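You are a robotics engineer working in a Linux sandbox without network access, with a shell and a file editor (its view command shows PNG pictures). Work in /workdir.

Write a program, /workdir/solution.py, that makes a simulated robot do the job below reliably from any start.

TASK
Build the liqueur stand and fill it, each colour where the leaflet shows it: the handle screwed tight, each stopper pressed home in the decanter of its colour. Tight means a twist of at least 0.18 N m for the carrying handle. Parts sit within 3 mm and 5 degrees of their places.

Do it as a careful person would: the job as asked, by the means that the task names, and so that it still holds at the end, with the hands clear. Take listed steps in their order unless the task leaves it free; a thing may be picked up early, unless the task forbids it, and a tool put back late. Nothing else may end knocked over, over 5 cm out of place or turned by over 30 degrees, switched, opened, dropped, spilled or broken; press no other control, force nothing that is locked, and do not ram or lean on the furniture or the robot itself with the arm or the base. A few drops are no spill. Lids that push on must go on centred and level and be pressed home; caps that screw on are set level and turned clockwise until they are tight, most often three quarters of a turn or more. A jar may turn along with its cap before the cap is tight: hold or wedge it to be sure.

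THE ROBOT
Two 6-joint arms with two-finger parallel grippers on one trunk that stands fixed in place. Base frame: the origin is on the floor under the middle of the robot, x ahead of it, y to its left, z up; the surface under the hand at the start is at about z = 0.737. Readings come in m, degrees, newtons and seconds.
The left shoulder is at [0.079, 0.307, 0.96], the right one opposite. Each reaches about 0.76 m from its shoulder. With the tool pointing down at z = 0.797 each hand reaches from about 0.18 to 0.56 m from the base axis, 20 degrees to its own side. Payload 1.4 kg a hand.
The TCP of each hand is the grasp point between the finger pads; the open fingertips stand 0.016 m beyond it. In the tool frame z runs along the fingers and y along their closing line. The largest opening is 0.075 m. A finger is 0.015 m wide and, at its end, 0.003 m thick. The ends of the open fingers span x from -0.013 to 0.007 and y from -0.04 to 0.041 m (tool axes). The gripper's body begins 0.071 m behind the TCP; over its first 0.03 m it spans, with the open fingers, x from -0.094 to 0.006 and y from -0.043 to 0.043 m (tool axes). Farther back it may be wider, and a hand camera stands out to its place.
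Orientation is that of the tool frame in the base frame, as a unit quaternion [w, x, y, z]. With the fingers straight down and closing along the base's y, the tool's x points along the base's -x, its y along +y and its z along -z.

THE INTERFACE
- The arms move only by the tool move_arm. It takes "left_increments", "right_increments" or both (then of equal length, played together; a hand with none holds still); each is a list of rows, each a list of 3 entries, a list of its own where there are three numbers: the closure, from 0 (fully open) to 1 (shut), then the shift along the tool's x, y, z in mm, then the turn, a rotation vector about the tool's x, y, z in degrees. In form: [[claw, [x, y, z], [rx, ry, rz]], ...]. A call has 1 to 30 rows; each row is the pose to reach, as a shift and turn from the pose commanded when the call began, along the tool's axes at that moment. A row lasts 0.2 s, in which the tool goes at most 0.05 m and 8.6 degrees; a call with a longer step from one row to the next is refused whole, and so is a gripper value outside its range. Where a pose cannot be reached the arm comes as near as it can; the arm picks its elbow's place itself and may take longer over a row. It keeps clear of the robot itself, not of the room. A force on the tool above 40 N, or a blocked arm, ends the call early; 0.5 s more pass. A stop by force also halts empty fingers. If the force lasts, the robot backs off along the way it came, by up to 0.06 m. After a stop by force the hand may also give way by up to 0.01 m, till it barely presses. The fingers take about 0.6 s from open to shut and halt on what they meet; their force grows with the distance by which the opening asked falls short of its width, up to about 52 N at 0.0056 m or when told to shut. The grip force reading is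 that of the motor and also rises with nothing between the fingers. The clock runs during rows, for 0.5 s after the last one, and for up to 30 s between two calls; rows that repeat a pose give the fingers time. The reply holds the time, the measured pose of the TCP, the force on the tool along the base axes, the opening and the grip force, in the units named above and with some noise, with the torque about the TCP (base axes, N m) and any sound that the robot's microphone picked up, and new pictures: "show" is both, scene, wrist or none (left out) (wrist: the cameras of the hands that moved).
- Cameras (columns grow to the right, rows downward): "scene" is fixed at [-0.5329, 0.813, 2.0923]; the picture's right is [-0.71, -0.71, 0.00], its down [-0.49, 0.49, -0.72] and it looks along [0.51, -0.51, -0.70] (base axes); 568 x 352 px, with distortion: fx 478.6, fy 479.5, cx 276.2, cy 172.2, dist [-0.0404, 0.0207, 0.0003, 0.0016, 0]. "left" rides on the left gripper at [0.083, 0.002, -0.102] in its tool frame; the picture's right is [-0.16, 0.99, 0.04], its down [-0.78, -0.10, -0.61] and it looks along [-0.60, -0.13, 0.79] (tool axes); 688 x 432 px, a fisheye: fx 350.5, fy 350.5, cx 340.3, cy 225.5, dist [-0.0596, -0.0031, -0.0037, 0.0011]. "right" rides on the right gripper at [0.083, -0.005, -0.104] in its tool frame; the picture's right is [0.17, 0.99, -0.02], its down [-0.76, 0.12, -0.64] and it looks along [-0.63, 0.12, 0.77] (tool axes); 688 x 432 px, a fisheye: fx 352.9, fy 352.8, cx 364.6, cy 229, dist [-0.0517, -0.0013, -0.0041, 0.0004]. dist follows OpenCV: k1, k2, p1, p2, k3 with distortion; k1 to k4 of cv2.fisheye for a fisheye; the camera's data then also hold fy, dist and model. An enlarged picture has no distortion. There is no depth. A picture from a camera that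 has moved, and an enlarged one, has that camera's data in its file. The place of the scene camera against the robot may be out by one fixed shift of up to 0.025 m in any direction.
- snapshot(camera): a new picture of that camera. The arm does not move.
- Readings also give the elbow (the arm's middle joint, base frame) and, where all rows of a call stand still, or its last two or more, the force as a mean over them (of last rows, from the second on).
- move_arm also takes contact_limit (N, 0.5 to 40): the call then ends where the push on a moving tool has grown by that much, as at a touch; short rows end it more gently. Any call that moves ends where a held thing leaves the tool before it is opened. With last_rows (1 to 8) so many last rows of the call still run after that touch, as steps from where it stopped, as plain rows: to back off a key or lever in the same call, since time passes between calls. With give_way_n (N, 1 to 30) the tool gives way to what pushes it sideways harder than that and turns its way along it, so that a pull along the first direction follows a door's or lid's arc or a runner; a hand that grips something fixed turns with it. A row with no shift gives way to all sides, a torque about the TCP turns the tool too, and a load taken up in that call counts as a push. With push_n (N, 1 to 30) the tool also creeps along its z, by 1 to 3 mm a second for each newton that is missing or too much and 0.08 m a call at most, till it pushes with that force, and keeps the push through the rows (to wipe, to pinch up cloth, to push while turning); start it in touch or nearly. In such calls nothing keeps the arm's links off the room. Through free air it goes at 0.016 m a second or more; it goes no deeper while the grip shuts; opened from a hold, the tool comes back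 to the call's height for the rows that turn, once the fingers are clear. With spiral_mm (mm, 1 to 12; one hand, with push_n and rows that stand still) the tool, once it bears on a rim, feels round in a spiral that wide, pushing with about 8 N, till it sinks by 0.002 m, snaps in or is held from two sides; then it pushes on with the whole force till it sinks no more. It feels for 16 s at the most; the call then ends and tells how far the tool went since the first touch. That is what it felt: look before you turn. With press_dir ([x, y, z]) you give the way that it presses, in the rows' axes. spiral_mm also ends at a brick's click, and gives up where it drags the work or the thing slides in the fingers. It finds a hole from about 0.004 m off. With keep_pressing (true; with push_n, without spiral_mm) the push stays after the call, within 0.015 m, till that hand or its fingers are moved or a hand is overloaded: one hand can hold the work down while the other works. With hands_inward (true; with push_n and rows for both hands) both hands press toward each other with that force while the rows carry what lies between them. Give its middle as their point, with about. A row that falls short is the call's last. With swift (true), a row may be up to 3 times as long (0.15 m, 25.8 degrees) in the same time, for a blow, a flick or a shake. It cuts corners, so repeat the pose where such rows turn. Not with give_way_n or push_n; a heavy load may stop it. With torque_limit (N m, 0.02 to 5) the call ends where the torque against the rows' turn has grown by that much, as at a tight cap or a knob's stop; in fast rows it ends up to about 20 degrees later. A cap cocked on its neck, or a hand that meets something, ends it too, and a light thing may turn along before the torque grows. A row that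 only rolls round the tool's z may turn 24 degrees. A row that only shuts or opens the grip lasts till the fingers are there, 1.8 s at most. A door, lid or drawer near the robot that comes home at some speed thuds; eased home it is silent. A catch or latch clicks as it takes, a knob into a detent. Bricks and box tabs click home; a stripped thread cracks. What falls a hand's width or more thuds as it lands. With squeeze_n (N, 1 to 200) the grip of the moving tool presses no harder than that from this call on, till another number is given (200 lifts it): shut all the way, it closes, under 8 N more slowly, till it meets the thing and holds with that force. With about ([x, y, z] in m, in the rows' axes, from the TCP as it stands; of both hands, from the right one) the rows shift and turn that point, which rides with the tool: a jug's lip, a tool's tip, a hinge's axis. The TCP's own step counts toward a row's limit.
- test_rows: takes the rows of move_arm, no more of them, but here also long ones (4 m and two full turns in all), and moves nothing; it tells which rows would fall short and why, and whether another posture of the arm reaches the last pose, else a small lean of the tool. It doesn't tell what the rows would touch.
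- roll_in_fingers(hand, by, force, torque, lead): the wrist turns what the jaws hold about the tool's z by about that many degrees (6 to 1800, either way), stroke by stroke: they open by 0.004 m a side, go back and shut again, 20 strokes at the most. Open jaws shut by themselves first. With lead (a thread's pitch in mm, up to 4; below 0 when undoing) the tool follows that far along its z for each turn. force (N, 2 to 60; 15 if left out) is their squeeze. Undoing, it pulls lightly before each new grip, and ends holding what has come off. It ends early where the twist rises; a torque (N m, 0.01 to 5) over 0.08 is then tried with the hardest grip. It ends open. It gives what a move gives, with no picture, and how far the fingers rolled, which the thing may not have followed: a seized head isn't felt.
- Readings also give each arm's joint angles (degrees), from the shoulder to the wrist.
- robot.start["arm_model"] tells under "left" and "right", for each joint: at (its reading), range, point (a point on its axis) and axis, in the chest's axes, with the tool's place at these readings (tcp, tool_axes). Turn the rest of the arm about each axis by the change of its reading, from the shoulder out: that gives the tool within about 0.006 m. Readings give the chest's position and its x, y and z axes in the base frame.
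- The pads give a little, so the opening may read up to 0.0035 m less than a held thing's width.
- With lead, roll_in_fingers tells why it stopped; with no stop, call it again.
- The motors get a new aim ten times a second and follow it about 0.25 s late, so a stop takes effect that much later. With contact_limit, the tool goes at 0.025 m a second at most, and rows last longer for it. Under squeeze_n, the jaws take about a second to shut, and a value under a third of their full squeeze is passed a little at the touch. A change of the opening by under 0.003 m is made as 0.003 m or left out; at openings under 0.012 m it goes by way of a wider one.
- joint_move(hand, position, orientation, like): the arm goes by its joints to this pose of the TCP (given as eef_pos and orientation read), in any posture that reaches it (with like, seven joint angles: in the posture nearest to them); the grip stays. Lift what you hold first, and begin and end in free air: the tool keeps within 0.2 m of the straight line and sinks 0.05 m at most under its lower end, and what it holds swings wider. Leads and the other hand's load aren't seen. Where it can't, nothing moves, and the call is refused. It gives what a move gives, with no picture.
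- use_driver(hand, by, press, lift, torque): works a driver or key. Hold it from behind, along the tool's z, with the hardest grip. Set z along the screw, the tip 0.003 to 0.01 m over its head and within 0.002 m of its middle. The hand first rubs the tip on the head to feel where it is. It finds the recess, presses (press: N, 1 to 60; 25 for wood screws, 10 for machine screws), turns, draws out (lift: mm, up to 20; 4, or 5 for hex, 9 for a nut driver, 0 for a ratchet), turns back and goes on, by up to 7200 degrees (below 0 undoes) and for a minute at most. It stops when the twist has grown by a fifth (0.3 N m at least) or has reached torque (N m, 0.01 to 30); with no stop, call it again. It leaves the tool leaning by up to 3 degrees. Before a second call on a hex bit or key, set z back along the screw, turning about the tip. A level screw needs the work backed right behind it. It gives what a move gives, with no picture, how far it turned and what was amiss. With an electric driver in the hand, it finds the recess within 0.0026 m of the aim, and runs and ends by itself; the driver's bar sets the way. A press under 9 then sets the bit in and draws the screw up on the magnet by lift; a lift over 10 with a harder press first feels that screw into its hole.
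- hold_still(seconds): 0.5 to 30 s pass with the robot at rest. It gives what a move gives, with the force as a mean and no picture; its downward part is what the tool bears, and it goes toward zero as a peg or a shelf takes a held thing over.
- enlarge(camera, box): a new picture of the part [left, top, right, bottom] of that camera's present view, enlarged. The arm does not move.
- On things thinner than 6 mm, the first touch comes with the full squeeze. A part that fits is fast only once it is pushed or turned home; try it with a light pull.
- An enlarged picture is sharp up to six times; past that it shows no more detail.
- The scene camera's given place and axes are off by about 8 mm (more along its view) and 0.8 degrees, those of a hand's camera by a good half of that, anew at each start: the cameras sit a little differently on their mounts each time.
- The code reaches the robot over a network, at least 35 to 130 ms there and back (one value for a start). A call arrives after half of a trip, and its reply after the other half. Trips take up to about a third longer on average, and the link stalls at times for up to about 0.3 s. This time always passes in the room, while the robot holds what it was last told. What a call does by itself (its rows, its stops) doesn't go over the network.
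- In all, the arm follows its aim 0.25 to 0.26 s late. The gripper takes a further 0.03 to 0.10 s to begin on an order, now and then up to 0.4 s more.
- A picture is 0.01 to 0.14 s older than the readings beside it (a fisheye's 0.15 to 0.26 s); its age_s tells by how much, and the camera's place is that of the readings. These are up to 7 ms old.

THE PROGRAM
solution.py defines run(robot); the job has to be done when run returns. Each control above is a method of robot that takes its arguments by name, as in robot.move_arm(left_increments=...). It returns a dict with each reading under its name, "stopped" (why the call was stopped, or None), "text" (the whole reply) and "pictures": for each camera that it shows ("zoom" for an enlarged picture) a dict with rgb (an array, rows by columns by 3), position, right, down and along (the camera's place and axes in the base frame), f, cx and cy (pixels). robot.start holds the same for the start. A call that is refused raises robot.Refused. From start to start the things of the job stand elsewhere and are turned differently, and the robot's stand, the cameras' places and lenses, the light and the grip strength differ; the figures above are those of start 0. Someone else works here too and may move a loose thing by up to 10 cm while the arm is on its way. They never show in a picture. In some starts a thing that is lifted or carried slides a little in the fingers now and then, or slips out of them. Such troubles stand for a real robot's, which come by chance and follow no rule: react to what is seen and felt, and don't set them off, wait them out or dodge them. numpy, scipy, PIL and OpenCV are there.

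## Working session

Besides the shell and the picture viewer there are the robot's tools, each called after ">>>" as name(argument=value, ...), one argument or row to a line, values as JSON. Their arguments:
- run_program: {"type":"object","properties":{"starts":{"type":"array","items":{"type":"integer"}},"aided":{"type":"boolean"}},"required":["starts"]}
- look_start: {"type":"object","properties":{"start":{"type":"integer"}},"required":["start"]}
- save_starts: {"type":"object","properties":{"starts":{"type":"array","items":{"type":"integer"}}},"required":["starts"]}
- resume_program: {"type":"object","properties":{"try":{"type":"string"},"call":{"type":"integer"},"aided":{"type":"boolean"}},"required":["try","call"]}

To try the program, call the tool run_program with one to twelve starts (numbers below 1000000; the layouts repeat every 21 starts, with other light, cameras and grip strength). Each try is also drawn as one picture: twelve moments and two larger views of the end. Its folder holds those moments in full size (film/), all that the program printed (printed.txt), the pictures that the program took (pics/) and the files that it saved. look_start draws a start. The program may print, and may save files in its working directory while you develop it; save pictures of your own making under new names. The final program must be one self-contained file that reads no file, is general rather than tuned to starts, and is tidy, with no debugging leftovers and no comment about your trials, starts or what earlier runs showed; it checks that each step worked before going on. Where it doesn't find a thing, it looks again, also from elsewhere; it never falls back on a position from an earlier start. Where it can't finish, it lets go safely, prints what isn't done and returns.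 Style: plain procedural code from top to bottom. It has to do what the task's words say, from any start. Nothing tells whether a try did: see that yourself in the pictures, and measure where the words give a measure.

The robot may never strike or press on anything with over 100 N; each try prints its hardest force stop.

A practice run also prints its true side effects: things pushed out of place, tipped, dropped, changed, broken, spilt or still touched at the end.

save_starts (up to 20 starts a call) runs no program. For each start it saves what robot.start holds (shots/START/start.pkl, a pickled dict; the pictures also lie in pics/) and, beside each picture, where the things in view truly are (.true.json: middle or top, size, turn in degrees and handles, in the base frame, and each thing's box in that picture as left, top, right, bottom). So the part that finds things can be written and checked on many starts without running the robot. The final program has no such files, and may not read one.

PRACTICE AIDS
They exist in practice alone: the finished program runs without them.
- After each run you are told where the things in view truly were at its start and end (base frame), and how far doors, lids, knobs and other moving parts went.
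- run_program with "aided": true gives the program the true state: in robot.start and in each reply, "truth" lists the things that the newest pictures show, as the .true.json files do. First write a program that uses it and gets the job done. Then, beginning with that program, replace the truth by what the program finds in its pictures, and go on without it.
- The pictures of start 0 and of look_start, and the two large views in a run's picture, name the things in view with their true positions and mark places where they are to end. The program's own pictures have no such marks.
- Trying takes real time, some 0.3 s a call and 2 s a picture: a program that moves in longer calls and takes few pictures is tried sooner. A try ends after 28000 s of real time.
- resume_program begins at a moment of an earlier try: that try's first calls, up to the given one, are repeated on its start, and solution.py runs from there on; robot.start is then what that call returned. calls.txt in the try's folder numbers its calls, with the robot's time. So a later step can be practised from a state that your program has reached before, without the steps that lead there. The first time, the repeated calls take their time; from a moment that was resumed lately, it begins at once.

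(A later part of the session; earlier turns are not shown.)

>>> run_program(
  starts=[105,106,108,109,112,113,118,121],
  aided=true,
)

```text
start 105: the program ran to its end; ended at 2346 s after 1268 calls; force stops 0; side effects: none; picture: runs/024_start105/film.png
truly, at the start (base frame, m): liqueur stand base middle [0.467, -0.036, 0.771], turned -89.0 degrees; brass pillar middle [0.402, 0.407, 0.761], turned -72.0 degrees; brass pillar middle [0.289, 0.084, 0.761], turned 51.0 degrees; brass pillar middle [0.328, 0.021, 0.761], turned -171.0 degrees; brass pillar middle [0.307, -0.105, 0.761], turned -133.0 degrees; gallery plate middle [0.509, 0.263, 0.76], turned 103.0 degrees; opaline glass middle [0.408, -0.342, 0.765], turned 113.0 degrees; opaline glass middle [0.365, -0.295, 0.765], turned 34.0 degrees; opaline glass middle [0.621, -0.451, 0.765], turned -155.0 degrees; opaline glass middle [0.332, -0.371, 0.765], turned -56.0 degrees; opaline glass middle [0.614, -0.141, 0.765], turned 146.0 degrees; opaline glass middle [0.32, -0.063, 0.765], turned -49.0 degrees; opaline decanter middle [0.699, -0.434, 0.796], turned 141.0 degrees; opaline decanter middle [0.598, -0.034, 0.796], turned 175.0 degrees; carrying handle middle [0.571, -0.555, 0.753], turned -87.0 degrees; stopper middle [0.283, 0.41, 0.75], turned -74.0 degrees
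truly, at the end (base frame, m): liqueur stand base middle [0.468, -0.035, 0.771], turned -90.0 degrees; brass pillar middle [0.535, 0.067, 0.772], turned -94.0 degrees; brass pillar middle [0.4, 0.067, 0.772], turned 147.0 degrees; brass pillar middle [0.536, -0.137, 0.772], turned 171.0 degrees; brass pillar middle [0.401, -0.138, 0.772], turned 45.0 degrees; gallery plate middle [0.467, -0.035, 0.789], turned 90.0 degrees; opaline glass middle [0.412, -0.093, 0.788], turned 178.0 degrees; opaline glass middle [0.412, -0.036, 0.788], turned 158.0 degrees; opaline glass middle [0.411, 0.023, 0.788], turned -73.0 degrees; opaline glass middle [0.524, -0.035, 0.788], turned 178.0 degrees; opaline glass middle [0.423, -0.269, 0.765], turned -131.0 degrees; opaline glass middle [0.524, -0.093, 0.788], turned 119.0 degrees; opaline decanter middle [0.699, -0.434, 0.796], turned 141.0 degrees; opaline decanter middle [0.598, -0.034, 0.796], turned 175.0 degrees; carrying handle middle [0.468, -0.035, 0.851], turned -119.0 degrees; stopper middle [0.283, 0.41, 0.75], turned -74.0 degrees
Not done: putting the glasses in, and all that follows it.

start 106: the program ran to its end; ended at 1605 s after 1150 calls; force stops 1, the hardest at 40 N; side effects: none; picture: runs/024_start106/film.png
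truly, at the start (base frame, m): liqueur stand base middle [0.58, 0.045, 0.775], turned -156.0 degrees; brass pillar middle [0.291, 0.52, 0.765], turned -98.0 degrees; brass pillar middle [0.435, 0.209, 0.765], turned 135.0 degrees; brass pillar middle [0.361, 0.528, 0.765], turned -132.0 degrees; brass pillar middle [0.297, 0.376, 0.765], turned 109.0 degrees; gallery plate middle [0.501, 0.4, 0.766], turned 98.0 degrees; opaline glass middle [0.74, -0.205, 0.769], turned 62.0 degrees; opaline glass middle [0.358, -0.072, 0.769], turned -96.0 degrees; opaline glass middle [0.616, -0.157, 0.769], turned 21.0 degrees; opaline glass middle [0.347, 0.002, 0.769], turned 127.0 degrees; opaline glass middle [0.486, -0.115, 0.769], turned 144.0 degrees; opaline glass middle [0.668, -0.181, 0.769], turned -76.0 degrees; opaline decanter middle [0.424, -0.324, 0.801], turned 152.0 degrees; opaline decanter middle [0.525, -0.416, 0.801], turned 17.0 degrees; carrying handle middle [0.466, -0.204, 0.757], turned -156.0 degrees; stopper middle [0.388, 0.16, 0.753], turned -70.0 degrees
truly, at the end (base frame, m): liqueur stand base middle [0.581, 0.043, 0.775], turned -155.0 degrees; brass pillar middle [0.707, 0.024, 0.776], turned -115.0 degrees; brass pillar middle [0.455, 0.063, 0.776], turned 109.0 degrees; brass pillar middle [0.649, 0.151, 0.776], turned 123.0 degrees; brass pillar middle [0.515, -0.065, 0.776], turned -16.0 degrees; gallery plate middle [0.582, 0.043, 0.794], turned 25.0 degrees; opaline glass middle [0.611, 0.119, 0.793], turned 69.0 degrees; opaline glass middle [0.504, 0.07, 0.793], turned -77.0 degrees; opaline glass middle [0.559, 0.096, 0.793], turned 31.0 degrees; opaline glass middle [0.551, -0.036, 0.793], turned 85.0 degrees; opaline glass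 middle [0.627, -0.082, 0.769], turned -178.0 degrees; opaline glass middle [0.594, -0.228, 0.769], turned -66.0 degrees; opaline decanter middle [0.424, -0.324, 0.801], turned 152.0 degrees; opaline decanter middle [0.525, -0.416, 0.801], turned 17.0 degrees; carrying handle middle [0.581, 0.043, 0.858], turned -13.0 degrees; stopper middle [0.388, 0.16, 0.753], turned -70.0 degrees
Not done: putting the glasses in, and all that follows it.

start 108: the program ran to its end; ended at 1195 s after 834 calls; force stops 0; side effects: none; picture: runs/024_start108/film.png
truly, at the start (base frame, m): liqueur stand base middle [0.505, -0.109, 0.782], turned -170.0 degrees; brass pillar middle [0.345, -0.062, 0.772], turned -50.0 degrees; brass pillar middle [0.282, -0.044, 0.772], turned -75.0 degrees; brass pillar middle [0.418, 0.431, 0.772], turned 99.0 degrees; brass pillar middle [0.504, 0.058, 0.772], turned 46.0 degrees; gallery plate middle [0.459, 0.294, 0.775], turned -86.0 degrees; opaline glass middle [0.597, -0.257, 0.776], turned 20.0 degrees; opaline glass middle [0.343, -0.396, 0.776], turned -3.0 degrees; opaline glass middle [0.383, -0.455, 0.776], turned -102.0 degrees; opaline glass middle [0.371, 0.031, 0.776], turned 3.0 degrees; opaline glass middle [0.415, -0.389, 0.776], turned 30.0 degrees; opaline glass middle [0.422, -0.256, 0.776], turned -105.0 degrees; opaline decanter middle [0.556, 0.079, 0.807], turned 95.0 degrees; opaline decanter middle [0.518, -0.267, 0.807], turned 83.0 degrees; carrying handle middle [0.679, -0.333, 0.764], turned -62.0 degrees; stopper middle [0.509, 0.125, 0.761], turned -50.0 degrees
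truly, at the end (base frame, m): liqueur stand base middle [0.505, -0.109, 0.782], turned -170.0 degrees; brass pillar middle [0.617, -0.158, 0.783], turned -30.0 degrees; brass pillar middle [0.416, -0.192, 0.783], turned 78.0 degrees; brass pillar middle [0.393, -0.06, 0.783], turned 57.0 degrees; brass pillar middle [0.594, -0.025, 0.783], turned 46.0 degrees; gallery plate middle [0.504, -0.109, 0.8], turned -170.0 degrees; opaline glass middle [0.457, -0.173, 0.799], turned 2.0 degrees; opaline glass middle [0.514, -0.163, 0.799], turned -21.0 degrees; opaline glass middle [0.57, -0.153, 0.799], turned -128.0 degrees; opaline glass middle [0.439, -0.066, 0.799], turned -152.0 degrees; opaline glass middle [0.496, -0.054, 0.799], turned 84.0 degrees; opaline glass middle [0.551, -0.044, 0.799], turned 160.0 degrees; opaline decanter middle [0.557, -0.101, 0.83], turned 26.0 degrees; opaline decanter middle [0.45, -0.119, 0.83], turned 98.0 degrees; carrying handle middle [0.505, -0.109, 0.862], turned -24.0 degrees; stopper middle [0.557, -0.101, 0.892], turned -116.0 degrees
The stand is built and filled.

start 109: the program ran to its end; ended at 986 s after 646 calls; force stops 0; side effects: none; picture: runs/024_start109/film.png
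truly, at the start (base frame, m): liqueur stand base middle [0.586, -0.057, 0.778], turned -93.0 degrees; brass pillar middle [0.422, 0.436, 0.768], turned 173.0 degrees; brass pillar middle [0.484, 0.103, 0.768], turned -158.0 degrees; brass pillar middle [0.547, 0.374, 0.768], turned -168.0 degrees; brass pillar middle [0.381, 0.166, 0.768], turned 18.0 degrees; gallery plate middle [0.711, 0.291, 0.771], turned 95.0 degrees; opaline glass middle [0.433, -0.193, 0.772], turned -20.0 degrees; opaline glass middle [0.727, 0.018, 0.772], turned 70.0 degrees; opaline glass middle [0.485, -0.383, 0.772], turned 128.0 degrees; opaline glass middle [0.495, -0.229, 0.772], turned -36.0 degrees; opaline glass middle [0.427, 0.022, 0.772], turned 129.0 degrees; opaline glass middle [0.703, -0.501, 0.772], turned -6.0 degrees; opaline decanter middle [0.602, -0.357, 0.802], turned -75.0 degrees; opaline decanter middle [0.524, -0.29, 0.802], turned -99.0 degrees; carrying handle middle [0.752, -0.266, 0.76], turned 90.0 degrees; stopper middle [0.431, 0.069, 0.757], turned -63.0 degrees
truly, at the end (base frame, m): liqueur stand base middle [0.586, -0.057, 0.778], turned -93.0 degrees; brass pillar middle [0.524, 0.047, 0.779], turned 152.0 degrees; brass pillar middle [0.657, 0.04, 0.779], turned -126.0 degrees; brass pillar middle [0.515, -0.154, 0.779], turned -179.0 degrees; brass pillar middle [0.647, -0.16, 0.779], turned 11.0 degrees; gallery plate middle [0.586, -0.057, 0.796], turned 87.0 degrees; opaline glass middle [0.529, -0.112, 0.795], turned 144.0 degrees; opaline glass middle [0.535, 0.002, 0.795], turned 83.0 degrees; opaline glass middle [0.533, -0.055, 0.795], turned 17.0 degrees; opaline glass middle [0.638, -0.116, 0.795], turned 7.0 degrees; opaline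 glass middle [0.427, 0.022, 0.772], turned 129.0 degrees; opaline glass middle [0.703, -0.501, 0.772], turned -6.0 degrees; opaline decanter middle [0.602, -0.357, 0.802], turned -75.0 degrees; opaline decanter middle [0.524, -0.29, 0.802], turned -99.0 degrees; carrying handle middle [0.586, -0.057, 0.856], turned 75.0 degrees; stopper middle [0.431, 0.069, 0.757], turned -63.0 degrees
Not done: putting the glasses in, and all that follows it.

start 112: the program ran to its end; ended at 270 s after 169 calls; force stops 0; side effects: liqueur pillar is still touched; picture: runs/024_start112/film.png
truly, at the start (base frame, m): liqueur stand base middle [0.549, -0.156, 0.78], turned 145.0 degrees; brass pillar middle [0.316, 0.013, 0.77], turned -160.0 degrees; brass pillar middle [0.296, 0.088, 0.77], turned -50.0 degrees; brass pillar middle [0.431, 0.331, 0.77], turned -9.0 degrees; brass pillar middle [0.419, 0.16, 0.77], turned -37.0 degrees; gallery plate middle [0.568, 0.16, 0.768], turned 101.0 degrees; opaline glass middle [0.363, -0.388, 0.774], turned -58.0 degrees; opaline glass middle [0.486, -0.373, 0.774], turned -79.0 degrees; opaline glass middle [0.586, -0.471, 0.774], turned 157.0 degrees; opaline glass middle [0.729, -0.424, 0.774], turned -84.0 degrees; opaline glass middle [0.67, -0.421, 0.774], turned 102.0 degrees; opaline glass middle [0.378, -0.262, 0.774], turned 118.0 degrees; opaline decanter middle [0.543, -0.357, 0.806], turned 128.0 degrees; opaline decanter middle [0.404, -0.582, 0.806], turned -106.0 degrees; carrying handle middle [0.547, -0.564, 0.762], turned 117.0 degrees; stopper middle [0.296, 0.268, 0.758], turned 97.0 degrees
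truly, at the end (base frame, m): liqueur stand base middle [0.549, -0.156, 0.78], turned 145.0 degrees; brass pillar middle [0.316, 0.013, 0.77], turned -160.0 degrees; brass pillar middle [0.242, -0.457, 1.094], turned -174.0 degrees; brass pillar middle [0.431, 0.331, 0.77], turned -9.0 degrees; gallery plate middle [0.568, 0.16, 0.768], turned 101.0 degrees; opaline glass middle [0.363, -0.388, 0.774], turned -58.0 degrees; opaline glass middle [0.486, -0.373, 0.774], turned -79.0 degrees; opaline glass middle [0.586, -0.471, 0.774], turned 157.0 degrees; opaline glass middle [0.729, -0.424, 0.774], turned -84.0 degrees; opaline glass middle [0.67, -0.421, 0.774], turned 102.0 degrees; opaline glass middle [0.378, -0.262, 0.774], turned 118.0 degrees; opaline decanter middle [0.543, -0.357, 0.806], turned 128.0 degrees; opaline decanter middle [0.404, -0.582, 0.806], turned -106.0 degrees; carrying handle middle [0.547, -0.564, 0.762], turned 117.0 degrees; stopper middle [0.296, 0.268, 0.758], turned 97.0 degrees; stopper middle [0.321, -0.065, 0.758], turned -130.0 degrees
Not done: setting the pillars into the base, and all that follows it.

start 113: the program ran to its end; ended at 1303 s after 900 calls; force stops 0; side effects: none; picture: runs/024_start113/film.png
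truly, at the start (base frame, m): liqueur stand base middle [0.471, -0.117, 0.78], turned 2.0 degrees; brass pillar middle [0.407, 0.166, 0.77], turned -41.0 degrees; brass pillar middle [0.308, 0.136, 0.77], turned -177.0 degrees; brass pillar middle [0.423, 0.297, 0.77], turned -60.0 degrees; brass pillar middle [0.501, -0.002, 0.77], turned -136.0 degrees; gallery plate middle [0.625, 0.192, 0.769], turned -72.0 degrees; opaline glass middle [0.53, -0.287, 0.774], turned 135.0 degrees; opaline glass middle [0.634, -0.315, 0.774], turned -119.0 degrees; opaline glass middle [0.36, -0.255, 0.774], turned 171.0 degrees; opaline glass middle [0.359, -0.332, 0.774], turned 131.0 degrees; opaline glass middle [0.377, -0.463, 0.774], turned -29.0 degrees; opaline glass middle [0.486, -0.478, 0.774], turned 63.0 degrees; opaline decanter middle [0.661, -0.097, 0.806], turned -1.0 degrees; opaline decanter middle [0.791, -0.503, 0.806], turned -178.0 degrees; carrying handle middle [0.662, -0.548, 0.762], turned -150.0 degrees; stopper middle [0.475, 0.077, 0.758], turned -87.0 degrees
truly, at the end (base frame, m): liqueur stand base middle [0.471, -0.118, 0.78], turned 2.0 degrees; brass pillar middle [0.369, -0.192, 0.781], turned -14.0 degrees; brass pillar middle [0.58, -0.183, 0.781], turned 110.0 degrees; brass pillar middle [0.363, -0.052, 0.781], turned 66.0 degrees; brass pillar middle [0.574, -0.044, 0.781], turned 164.0 degrees; gallery plate middle [0.472, -0.117, 0.799], turned -178.0 degrees; opaline glass middle [0.529, -0.058, 0.798], turned 143.0 degrees; opaline glass middle [0.41, -0.062, 0.798], turned -123.0 degrees; opaline glass middle [0.47, -0.059, 0.798], turned 29.0 degrees; opaline glass middle [0.475, -0.175, 0.798], turned 120.0 degrees; opaline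 glass middle [0.534, -0.172, 0.798], turned -40.0 degrees; opaline glass middle [0.416, -0.176, 0.798], turned 112.0 degrees; opaline decanter middle [0.417, -0.12, 0.83], turned -52.0 degrees; opaline decanter middle [0.527, -0.116, 0.83], turned -92.0 degrees; carrying handle middle [0.471, -0.118, 0.863], turned 11.0 degrees; stopper middle [0.417, -0.12, 0.894], turned -163.0 degrees
The stand is built and filled.

start 118: the program ran to its end; ended at 356 s after 218 calls; force stops 1, the hardest at 42 N; side effects: liqueur pillar is still touched; picture: runs/024_start118/film.png
truly, at the start (base frame, m): liqueur stand base middle [0.459, -0.052, 0.779], turned -87.0 degrees; brass pillar middle [0.378, 0.288, 0.769], turned -135.0 degrees; brass pillar middle [0.337, -0.077, 0.769], turned -4.0 degrees; brass pillar middle [0.395, 0.157, 0.769], turned 170.0 degrees; brass pillar middle [0.307, -0.031, 0.769], turned -115.0 degrees; gallery plate middle [0.524, 0.227, 0.767], turned 85.0 degrees; opaline glass middle [0.505, -0.221, 0.773], turned -74.0 degrees; opaline glass middle [0.34, -0.32, 0.773], turned -25.0 degrees; opaline glass middle [0.613, -0.139, 0.773], turned -25.0 degrees; opaline glass middle [0.636, -0.229, 0.773], turned 162.0 degrees; opaline glass middle [0.382, -0.495, 0.773], turned 99.0 degrees; opaline glass middle [0.349, -0.24, 0.773], turned 75.0 degrees; opaline decanter middle [0.681, -0.349, 0.807], turned -148.0 degrees; opaline decanter middle [0.624, 0.004, 0.807], turned -97.0 degrees; carrying handle middle [0.433, -0.355, 0.76], turned 138.0 degrees; stopper middle [0.381, 0.317, 0.755], turned -33.0 degrees
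truly, at the end (base frame, m): liqueur stand base middle [0.464, -0.043, 0.779], turned -87.0 degrees; brass pillar middle [0.378, 0.288, 0.769], turned -135.0 degrees; brass pillar middle [0.247, 0.435, 1.081], turned 166.0 degrees; brass pillar middle [0.531, 0.072, 0.781], turned -16.0 degrees; brass pillar middle [0.543, -0.15, 0.781], turned -130.0 degrees; gallery plate middle [0.524, 0.227, 0.767], turned 85.0 degrees; opaline glass middle [0.505, -0.221, 0.773], turned -74.0 degrees; opaline glass middle [0.34, -0.32, 0.773], turned -25.0 degrees; opaline glass middle [0.613, -0.139, 0.773], turned -25.0 degrees; opaline glass middle [0.636, -0.229, 0.773], turned 162.0 degrees; opaline glass middle [0.382, -0.495, 0.773], turned 99.0 degrees; opaline glass middle [0.349, -0.24, 0.773], turned 75.0 degrees; opaline decanter middle [0.681, -0.349, 0.807], turned -148.0 degrees; opaline decanter middle [0.624, 0.004, 0.807], turned -97.0 degrees; carrying handle middle [0.433, -0.355, 0.76], turned 138.0 degrees; stopper middle [0.381, 0.317, 0.755], turned -33.0 degrees
Not done: setting the pillars into the base, and all that follows it.

start 121: the program ran to its end; ended at 1195 s after 782 calls; force stops 0; side effects: none; picture: runs/024_start121/film.png
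truly, at the start (base frame, m): liqueur stand base middle [0.546, -0.074, 0.773], turned 92.0 degrees; brass pillar middle [0.455, 0.251, 0.763], turned 171.0 degrees; brass pillar middle [0.41, 0.011, 0.763], turned 158.0 degrees; brass pillar middle [0.452, 0.196, 0.763], turned 125.0 degrees; brass pillar middle [0.367, 0.045, 0.763], turned 150.0 degrees; gallery plate middle [0.588, 0.249, 0.761], turned -92.0 degrees; opaline glass middle [0.743, -0.29, 0.767], turned 106.0 degrees; opaline glass middle [0.706, -0.128, 0.767], turned -74.0 degrees; opaline glass middle [0.483, -0.517, 0.767], turned -73.0 degrees; opaline glass middle [0.417, -0.273, 0.767], turned -77.0 degrees; opaline glass middle [0.65, -0.253, 0.767], turned 77.0 degrees; opaline glass middle [0.479, -0.257, 0.767], turned -51.0 degrees; opaline decanter middle [0.505, -0.407, 0.799], turned -53.0 degrees; opaline decanter middle [0.402, -0.083, 0.799], turned 176.0 degrees; carrying handle middle [0.652, -0.426, 0.755], turned -128.0 degrees; stopper middle [0.419, -0.217, 0.751], turned -87.0 degrees
truly, at the end (base frame, m): liqueur stand base middle [0.542, -0.074, 0.773], turned 92.0 degrees; brass pillar middle [0.468, 0.028, 0.774], turned 128.0 degrees; brass pillar middle [0.617, -0.177, 0.774], turned 161.0 degrees; brass pillar middle [0.477, -0.183, 0.774], turned 83.0 degrees; brass pillar middle [0.607, 0.034, 0.774], turned 93.0 degrees; gallery plate middle [0.542, -0.074, 0.792], turned -88.0 degrees; opaline glass middle [0.483, -0.016, 0.791], turned 91.0 degrees; opaline glass middle [0.486, -0.076, 0.791], turned -50.0 degrees; opaline glass middle [0.487, -0.135, 0.791], turned -56.0 degrees; opaline glass middle [0.597, -0.011, 0.791], turned -51.0 degrees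; opaline glass middle [0.599, -0.07, 0.791], turned 136.0 degrees; opaline glass middle [0.601, -0.13, 0.791], turned 20.0 degrees; opaline decanter middle [0.543, -0.13, 0.822], turned -9.0 degrees; opaline decanter middle [0.54, -0.017, 0.822], turned 165.0 degrees; carrying handle middle [0.542, -0.074, 0.856], turned -173.0 degrees; stopper middle [0.543, -0.13, 0.887], turned -125.0 degrees
Not done: pressing the stoppers home, and all that follows it.
```

```bash
cd /workdir/runs; for s in 112 118; do echo == $s; grep -n "CHECKPOINT" 024_start$s/log.txt | head; awk '/CHECKPOINT bearings/{f=1} f' 024_start$s/log.txt | grep -E "PLAN|MOVE|REPLY|TRAVEL|<.*False|CRASH|set_aside|forget" | cut -c1-260; done
```

```text
== 112
78:[ 103  192.9   189] CHECKPOINT bearings 103
87:[ 103  192.9   196]  CHECKPOINT move pillar 103
190:[ 168  269.8   283] CHECKPOINT end 168
[ 103  192.9   196]  PLAN pillar 1.38 right direct [296.65  92.73 779.68] [ 0.01  0.71 -0.71] to [ 685.76 -131.34  756.97] cpu 0
[ 103  192.9   196]  MOVE pillar 1.38 right base [296.65  92.73 779.68] [ 0.01  0.71 -0.71] [-1.  0. -0.] grip [-5.66  0.   33.39] 28
[ 167  264.5   276]  < lead_in False cpu 1.3
[ 167  264.5   276]  > set_aside right
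[ 167  264.5   276]   < lead_in False cpu 0.0
[ 167  264.5   276]   < lead_in False cpu 0.0
[ 167  264.5   276]   < lead_in False cpu 0.0
[ 167  264.5   276]   < lead_in False cpu 0.0
[ 167  264.5   276]  < set_aside None cpu 0.6
[ 167  264.5   276] > set_aside left
[ 167  264.5   276] < set_aside None cpu 0.0
[ 167  264.5   276] > set_aside right
[ 167  264.5   277]  < lead_in False cpu 0.0
[ 167  264.5   277]  < lead_in False cpu 0.0
[ 167  264.5   277]  < lead_in False cpu 0.0
[ 167  264.5   277]  < lead_in False cpu 0.0
[ 167  264.5   277] < set_aside None cpu 0.6
[ 168  269.8   283] > set_aside left
[ 168  269.8   283] < set_aside None cpu 0.0
[ 168  269.8   283] > set_aside right
[ 168  269.8   283]  < lead_in False cpu 0.0
[ 168  269.8   283]  < lead_in False cpu 0.0
[ 168  269.8   283]  < lead_in False cpu 0.0
[ 168  269.8   283]  < lead_in False cpu 0.0
[ 168  269.8   283] < set_aside None cpu 0.6
== 118
64:[  78  123.1   126] CHECKPOINT bearings 78
73:[  78  123.1   131]  CHECKPOINT move pillar 78
118:[ 115  175.7   182]  CHECKPOINT move pillar 115
189:[ 189  313.3   315]  CHECKPOINT move pillar 189
268:[ 217  355.3   368] CHECKPOINT end 217
[  78  123.1   131]  PLAN pillar 0.77 right direct [297.29 -31.8  783.3 ] [-0. -0. -1.] to [ 529.87 -156.83  757.18] cpu 0
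[  78  123.1   131]  MOVE pillar 0.77 right base [297.29 -31.8  783.3 ] [-0. -0. -1.] [-0.73 -0.68  0.  ] grip [-0.    0.   37.19] 29
[ 115  175.7   182]  PLAN pillar 0.8 left direct [382.03 157.43 783.36] [ 0.  0. -1.] to [516.39  66.97 756.97] cpu 0
[ 115  175.7   182]  MOVE pillar 0.8 left base [382.03 157.43 783.36] [ 0.  0. -1.] [ 0.99 -0.1   0.  ] grip [-0.    0.   37.19] 29
[ 153  236.3   243]   > forget pillarbrass
[ 153  236.3   243]   < forget None cpu 0.0
[ 153  236.3   243]  < sits_in False cpu 0.9
[ 189  313.3   315]  PLAN pillar 1.23 left direct [327.44 -77.28 778.36] [-0.   -0.01 -1.  ] to [519.6   66.32 757.98] cpu 0
[ 189  313.3   315]  MOVE pillar 1.23 left base [327.44 -77.28 778.36] [-0.   -0.01 -1.  ] [ 0.61 -0.79  0.  ] grip [-0.    0.   32.19] 29
[ 193  323.4   322]    > forget glasspink
[ 193  323.4   322]    < forget None cpu 0.0
[ 216  349.0   358]   REPLY {} left joints allow a turn about the tool's z of: [20.0, -20.0] / stops so far: 1, the hardest at 42 N / stopped in row 3 (left hand): the force on the tool passed its limit at 42 N (the readings are from after the stop); the comma
[ 216  349.0   358]  < lead_in False cpu 1.4
[ 216  349.0   358]  > set_aside left
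[ 216  349.0   359]   < lead_in False cpu 0.0
[ 216  349.0   359]   < lead_in False cpu 0.0
[ 216  349.0   359]   < lead_in False cpu 0.0
[ 216  349.0   359]   < lead_in False cpu 0.0
[ 216  349.0   359]  < set_aside None cpu 0.5
[ 216  349.0   359] > set_aside left
[ 216  349.0   359]  < lead_in False cpu 0.0
[ 216  349.0   359]  < lead_in False cpu 0.0
[ 216  349.0   359]  < lead_in False cpu 0.0
[ 216  349.0   359]  < lead_in False cpu 0.0
[ 216  349.0   359] < set_aside None cpu 0.5
[ 217  355.3   367] > set_aside right
[ 217  355.3   367] < set_aside None cpu 0.0
[ 217  355.3   367] > set_aside left
[ 217  355.3   368]  < lead_in False cpu 0.0
[ 217  355.3   368]  < lead_in False cpu 0.0
[ 217  355.3   368]  < lead_in False cpu 0.0
[ 217  355.3   368]  < lead_in False cpu 0.0
[ 217  355.3   368] < set_aside None cpu 0.5
[ 217  355.3   368] > set_aside right
[ 217  355.3   368] < set_aside None cpu 0.0
```

```bash
cd /workdir/runs; sed -n 87,172p 024_start112/log.txt | cut -c1-220
```

```text
[ 103  192.9   196]  CHECKPOINT move pillar 103
[ 103  192.9   196]  MOVE pillar 1.38 right base [296.65  92.73 779.68] [ 0.01  0.71 -0.71] [-1.  0. -0.] grip [-5.66  0.   33.39] 28
[ 103  192.9   196]  > pick dict
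[ 105  204.1   201]   > scan right [0.3  0.1  0.77] 0.16
[ 107  204.1   205]      fit measure pillar 0.74/227 d [0.71 0.4  0.85] axis [-0.06 -0.28 57.3 ] foot [420.81 349.04   0.92]
[ 107  204.1   206]   < scan None cpu 1.1
[ 108  204.1   207]     fit measure pillar 0.85/388 d [0.26 1.15 0.17] axis [-0.02 -0.12 57.3 ] foot [296.98  99.59   0.07]
[ 109  206.7   208]     glide r [ 6.7  -3.93 -3.43] miss [-2.97  3.1   1.37] [0.26 0.22 0.16] F [-2.8 -2.1  1.5] [ 0.    0.   -0.03] w 28.6 
[ 110  207.8   209]     glide r [ 2.97 -3.1  -1.37] miss [-0.21  1.56  0.74] [0.24 0.2  0.16] F [-1.4 -0.6  0.7] [ 0.    0.   -0.03] w 28.6 
[ 111  209.4   209]     glide r [  0.22  -1.56 -37.74] miss [-0.29 -0.61  0.65] [-0.17  0.11  0.08] F [0.1 0.3 1.6] [ 0.01  0.02 -0.02] w 28.6 
[ 112  209.4   211]     fit measure pillar 0.78/526 d [-1.1   0.54 -0.03] axis [-0.04 -0.28 57.3 ] foot [295.89 100.19   0.04]
[ 113  210.7   211]     glide r [-0.81  1.13 -3.7 ] miss [ 0.41 -0.98 -0.65] [-0.06 -0.17  0.04] F [ 0.5 -1.   2. ] [0.   0.01 0.02] w 28.6 
[ 114  211.8   212]     glide r [-0.41  0.98  0.65] miss [-0.25  0.03 -1.65] [-0.15 -0.28  0.09] F [-0.8 -2.5  1.1] [-0.01  0.05  0.06] w 28.6 
[ 115  212.9   213]     glide r [ 0.25 -0.03  1.65] miss [-1.16  0.48 -1.32] [0.   0.03 0.36] F [-0.7 -0.3  0.5] [-0.06  0.02 -0.01] w 28.6 
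[ 116  214.1   213]     glide r [ 1.16 -0.48  1.32] miss [ 0.45  0.23 -0.58] [0.01 0.01 0.01] F [-0.6 -0.5 -1.1] [-0.01 -0.01  0.01] w 28.6 
[ 117  215.2   214]     glide r [-0.45 -0.23  0.58] miss [0.75 0.41 0.76] [ 0.09 -0.06 -0.07] F [ 1.9  1.3 -1.4] [-0.01 -0.01  0.04] w 28.6 
[ 119  218.7   217]     glide r [-0.04  0.   40.  ] miss [-1.52 -1.46  0.6 ] [-0.12  0.05  0.07] F [ 0.4  0.8 -2.2] [ 0.04 -0.01  0.04] w 15.0 
[ 120  218.7   218]     fit measure_in_hand pillar 0.74/332 d [ 0.43 -0.25 -0.04] axis [ 0.23 -0.01 57.3 ] foot [294.63  98.34  40.59]
[ 120  218.7   218]  < pick True cpu 1.5
[ 120  218.7   218]  > lead_in right dict
[ 123  223.5   224]     fit measure_in_hand pillar 0.73/330 d [ 0.15  0.02 -0.44] axis [ 0.18 -0.23 57.3 ] foot [ 685.35 -130.76   46.23]
[ 124  223.5   225]     fit measure_stand base 0.60/96 d [1.23 4.42 0.42] axis [ 0.07  0.01 57.3 ] foot [ 560.24 -130.05    0.42]
[ 125  225.1   226]     glide r [  1.48   4.48 -17.92] miss [ 0.42 -3.28 -1.49] [ 0.15  0.18 -0.17] F [ 2.4 -0.5 -0.4] [0.06 0.09 0.01] w 15.0 
[ 126  226.2   227]     glide r [-0.42  3.28  1.49] miss [-0.62 -0.35 -1.69] [-0.03  0.16 -0.01] F [4.4 0.7 0.1] [-0.01  0.11  0.04] w 15.0 
[ 127  227.4   229]     glide r [0.62 0.35 1.69] miss [-0.2   0.59 -0.46] [ 0.04  0.02 -0.11] F [-3.3 -1.   0.4] [-0.02  0.   -0.02] w 15.0 
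[ 128  227.4   230]     fit measure_in_hand pillar 0.67/330 d [ 0.09 -0.09  0.27] axis [ 0.1   0.04 57.3 ] foot [ 686.79 -125.95   28.13]
[ 129  227.4   231]     fit measure_stand base 0.60/73 d [ 0.96 -1.34  0.79] axis [-0.09  0.05 57.3 ] foot [ 561.26 -131.42    1.2 ]
[ 130  228.8   232]     glide r [ 1.13 -2.54 -2.03] miss [-0.85  2.05  1.35] [-0.1   0.02 -0.07] F [0.1 0.6 0.9] [-0.01 -0.04 -0.02] w 15.0 
[ 131  230.0   233]     glide r [ 0.85 -2.05 -1.35] miss [-0.5   0.33  0.83] [-0.12  0.12 -0.23] F [-4.7 -1.1  0.8] [-0.05  0.03 -0.06] w 15.0 
[ 132  231.1   234]     glide r [ 0.5  -0.33 -0.83] miss [ 0.58 -0.71  0.52] [ 0.04 -0.14  0.03] F [4.3 1.7 0.2] [-0.02  0.1  -0.04] w 15.0 
[ 133  232.2   235]     glide r [-0.58  0.71 -0.52] miss [ 0.56 -0.73  0.41] [ 0.05 -0.13  0.01] F [1.3 0.9 0.4] [0.01 0.11 0.01] w 15.0 
[ 134  233.4   236]     glide r [-0.56  0.73 -0.41] miss [ 0.6  -0.75  0.24] [ 0.11 -0.23 -0.02] F [0.9 0.2 0.8] [-0.02  0.03 -0.02] w 15.0 
[ 135  234.9   238]     glide r [-0.6   0.75 -8.24] miss [5.12 0.47 6.82] [ 0.48 -1.68  0.02] F [ 0.  -0.5  4. ] [-0.04  0.08 -0.01] w 15.0 
[ 136  236.1   239]     glide r [-5.12 -0.47  4.18] miss [ 1.7  -0.55 -2.32] [ 0.21 -0.73  0.01] F [ 4.7  2.1 -2.3] [ 0.01 -0.06 -0.01] w 15.0 
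[ 137  236.1   240]     fit measure_in_hand pillar 0.66/331 d [-0.22  0.27  0.16] axis [-0.64 -0.29 57.29] foot [ 689.86 -128.58   27.02]
[ 138  236.1   241]     fit measure_stand base 0.62/64 d [ 1.14 -1.12  0.16] axis [-0.02 -0.   57.3 ] foot [ 562.41 -132.53    1.36]
[ 139  237.5   242]     glide r [-0.35 -0.51  2.31] miss [-1.08  0.2  -0.59] [ 0.09  0.33 -0.05] F [ 2.5 -0.6 -0.6] [ 0.01  0.01 -0.01] w 15.0 
[ 140  238.7   243]     glide r [ 1.08 -0.2   0.59] miss [-0.82  0.29  0.8 ] [ 0.08  0.33 -0.04] F [-6.3 -0.9  0.4] [0.   0.01 0.01] w 15.0 
[ 141  239.8   244]     glide r [ 0.82 -0.29 -0.8 ] miss [-0.94  0.17 -1.66] [0.03 0.21 0.03] F [-3.  -1.  -0.3] [ 0.01  0.04 -0.03] w 15.0 
[ 142  241.0   246]     glide r [ 0.94 -0.17  1.66] miss [0.59 0.23 0.79] [ 0.05 -0.03 -0.11] F [-6.8 -1.1  0.1] [ 0.02  0.03 -0.01] w 15.0 
[ 143  242.1   247]     glide r [-0.59 -0.23 -0.79] miss [0.59 0.23 0.79] [ 0.05 -0.03 -0.11] F [-5.7 -1.9  0.2] [ 0.02 -0.02  0.01] w 15.0 
[ 144  242.1   248]     fit measure_in_hand pillar 0.68/330 d [-0.04 -0.18 -0.48] axis [-0.02 -0.18 57.3 ] foot [ 689.68 -129.14   29.57]
[ 145  242.1   249]     fit measure_stand base 0.65/67 d [-0.77 -0.11 -0.48] axis [ 0.04  0.   57.3 ] foot [ 561.62 -132.65    0.87]
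[ 146  243.5   250]     glide r [-1.34 -0.13 -3.79] miss [ 0.56 -0.36  0.34] [-0.04 -0.48  0.29] F [6.8 1.2 0.2] [-0.02  0.06 -0.07] w 15.0 
[ 147  244.7   251]     glide r [-0.56  0.36 -0.34] miss [-0.79  0.69  0.45] [-0.14  0.15  0.25] F [-7.2 -1.9 -0.9] [0.02 0.   0.01] w 15.0 
[ 148  245.8   252]     glide r [ 0.79 -0.69 -0.45] miss [0.18 1.08 1.23] [-0.06  0.17  0.14] F [ 4.9  0.9 -1. ] [ 0.03 -0.08  0.09] w 15.0 
[ 149  247.0   253]     glide r [-0.18 -1.08 -1.23] miss [0.38 1.14 0.12] [0.02 0.22 0.04] F [-6.1 -1.6  1.4] [-0.01  0.11  0.  ] w 15.0 
[ 150  248.2   255]     glide r [-0.38 -1.14 -0.12] miss [0.8  1.1  0.26] [ 0.05 -0.29  0.13] F [6.6 0.9 1.3] [0.04 0.05 0.03] w 15.0 
[ 151  249.7   256]     glide r [-0.8  -1.1  -8.26] miss [5.05 1.4  6.5 ] [ 0.41 -1.96  0.06] F [-5.4 -1.3  4.2] [0.03 0.07 0.01] w 15.0 
[ 152  250.9   258]     glide r [-5.05 -1.4   4.5 ] miss [ 1.13 -0.25 -1.81] [-0.   -0.41 -0.02] F [ 3.5  0.4 -3.4] [ 0.08 -0.08  0.03] w 15.0 
[ 153  250.9   259]     fit measure_in_hand pillar 0.68/331 d [ 0.25 -0.25 -0.1 ] axis [-0.55  0.12 57.29] foot [ 690.01 -129.93   26.91]
[ 154  250.9   260]     fit measure_stand base 0.57/68 d [0.82 0.77 0.27] axis [ 0.02 -0.01 57.3 ] foot [ 562.43 -131.87    1.14]
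[ 155  252.3   261]     glide r [-0.54  1.3   2.18] miss [-0.31 -1.75  0.19] [-0.32 -0.1  -0.02] F [-6.3 -1.4 -0.1] [ 0.03 -0.03 -0.01] w 15.0 
[ 156  253.4   262]     glide r [ 0.31  1.75 -0.19] miss [-0.13 -1.3  -0.46] [-0.37  0.04 -0.07] F [-6.4 -1.1  0. ] [ 0.   -0.02  0.01] w 15.0 
[ 157  254.6   263]     glide r [0.13 1.3  0.46] miss [-1.02  0.05 -1.75] [-0.03  0.17  0.23] F [3.3 0.6 0.1] [-0.01  0.04 -0.02] w 15.0 
[ 158  255.8   264]     glide r [ 1.02 -0.05  1.75] miss [-0.2   0.23  0.05] [ 0.16  0.11 -0.05] F [-4.8 -0.7  0.1] [-0.02 -0.04  0.03] w 15.0 
[ 159  255.8   265]     fit measure_in_hand pillar 0.66/331 d [-0.11  0.18  0.52] axis [ 0.25 -0.23 57.29] foot [ 688.7  -128.02   29.6 ]
[ 160  255.8   266]     fit measure_stand base 0.61/72 d [-0.62  0.42 -0.11] axis [ 0.   -0.01 57.3 ] foot [ 561.8  -131.45    1.02]
[ 161  257.2   268]     glide r [-0.34  0.21 -3.69] miss [ 0.31 -0.12  1.01] [ 0.39 -0.1  -0.11] F [ 6.3  1.  -0.3] [0.01 0.11 0.05] w 15.0 
[ 162  258.3   269]     glide r [-0.31  0.12 -1.01] miss [ 0.73 -0.23  0.87] [ 0.17 -0.38 -0.14] F [ 7.   0.5 -0.2] [0.   0.08 0.  ] w 15.0 
[ 163  259.5   270]     glide r [-0.73  0.23 -0.87] miss [-0.35 -0.36  0.7 ] [ 0.03  0.23 -0.27] F [3.4 1.1 0.4] [0.   0.04 0.03] w 15.0 
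[ 164  260.6   271]     glide r [ 0.35  0.36 -0.7 ] miss [-0.4  -0.04  0.84] [-0.09  0.06 -0.22] F [-6.6 -1.5  0.2] [ 0.01 -0.07 -0.01] w 15.0 
[ 165  261.8   273]     glide r [ 0.4   0.04 -0.84] miss [0.04 0.08 0.55] [-0.15  0.04 -0.14] F [-2.4 -1.1  0.6] [ 0.   -0.03 -0.05] w 15.0 
[ 166  263.3   274]     glide r [-0.04 -0.08 -8.55] miss [4.7  1.6  7.08] [ 0.2  -1.27 -0.02] F [-0.3 -0.3  4.9] [-0.01  0.05 -0.02] w 15.0 
[ 167  264.5   276]     glide r [-4.7  -1.6   3.92] miss [ 0.07  0.58 -1.57] [-0.08 -0.22  0.13] F [ 2.8  0.8 -1. ] [-0.01  0.04 -0.02] w 15.0 
[ 167  264.5   276]  < lead_in False cpu 1.3
[ 167  264.5   276]  > set_aside right
[ 167  264.5   276]   > lead_in right dict
[ 167  264.5   276]   < lead_in False cpu 0.0
[ 167  264.5   276]   > lead_in right dict
[ 167  264.5   276]   < lead_in False cpu 0.0
[ 167  264.5   276]   > lead_in right dict
[ 167  264.5   276]   < lead_in False cpu 0.0
[ 167  264.5   276]   > lead_in right dict
[ 167  264.5   276]   < lead_in False cpu 0.0
[ 167  264.5   276]  < set_aside None cpu 0.6
[ 167  264.5   276]  > take_stock (pillar)
[ 167  264.5   276]  < take_stock True cpu 0.0
[ 167  264.5   276] < bring None cpu 3.5
[ 167  264.5   276] > set_aside left
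[ 167  264.5   276] < set_aside None cpu 0.0
[ 167  264.5   276] > set_aside right
[ 167  264.5   277]  > lead_in right dict
[ 167  264.5   277]  < lead_in False cpu 0.0
[ 167  264.5   277]  > lead_in right dict
[ 167  264.5   277]  < lead_in False cpu 0.0
```

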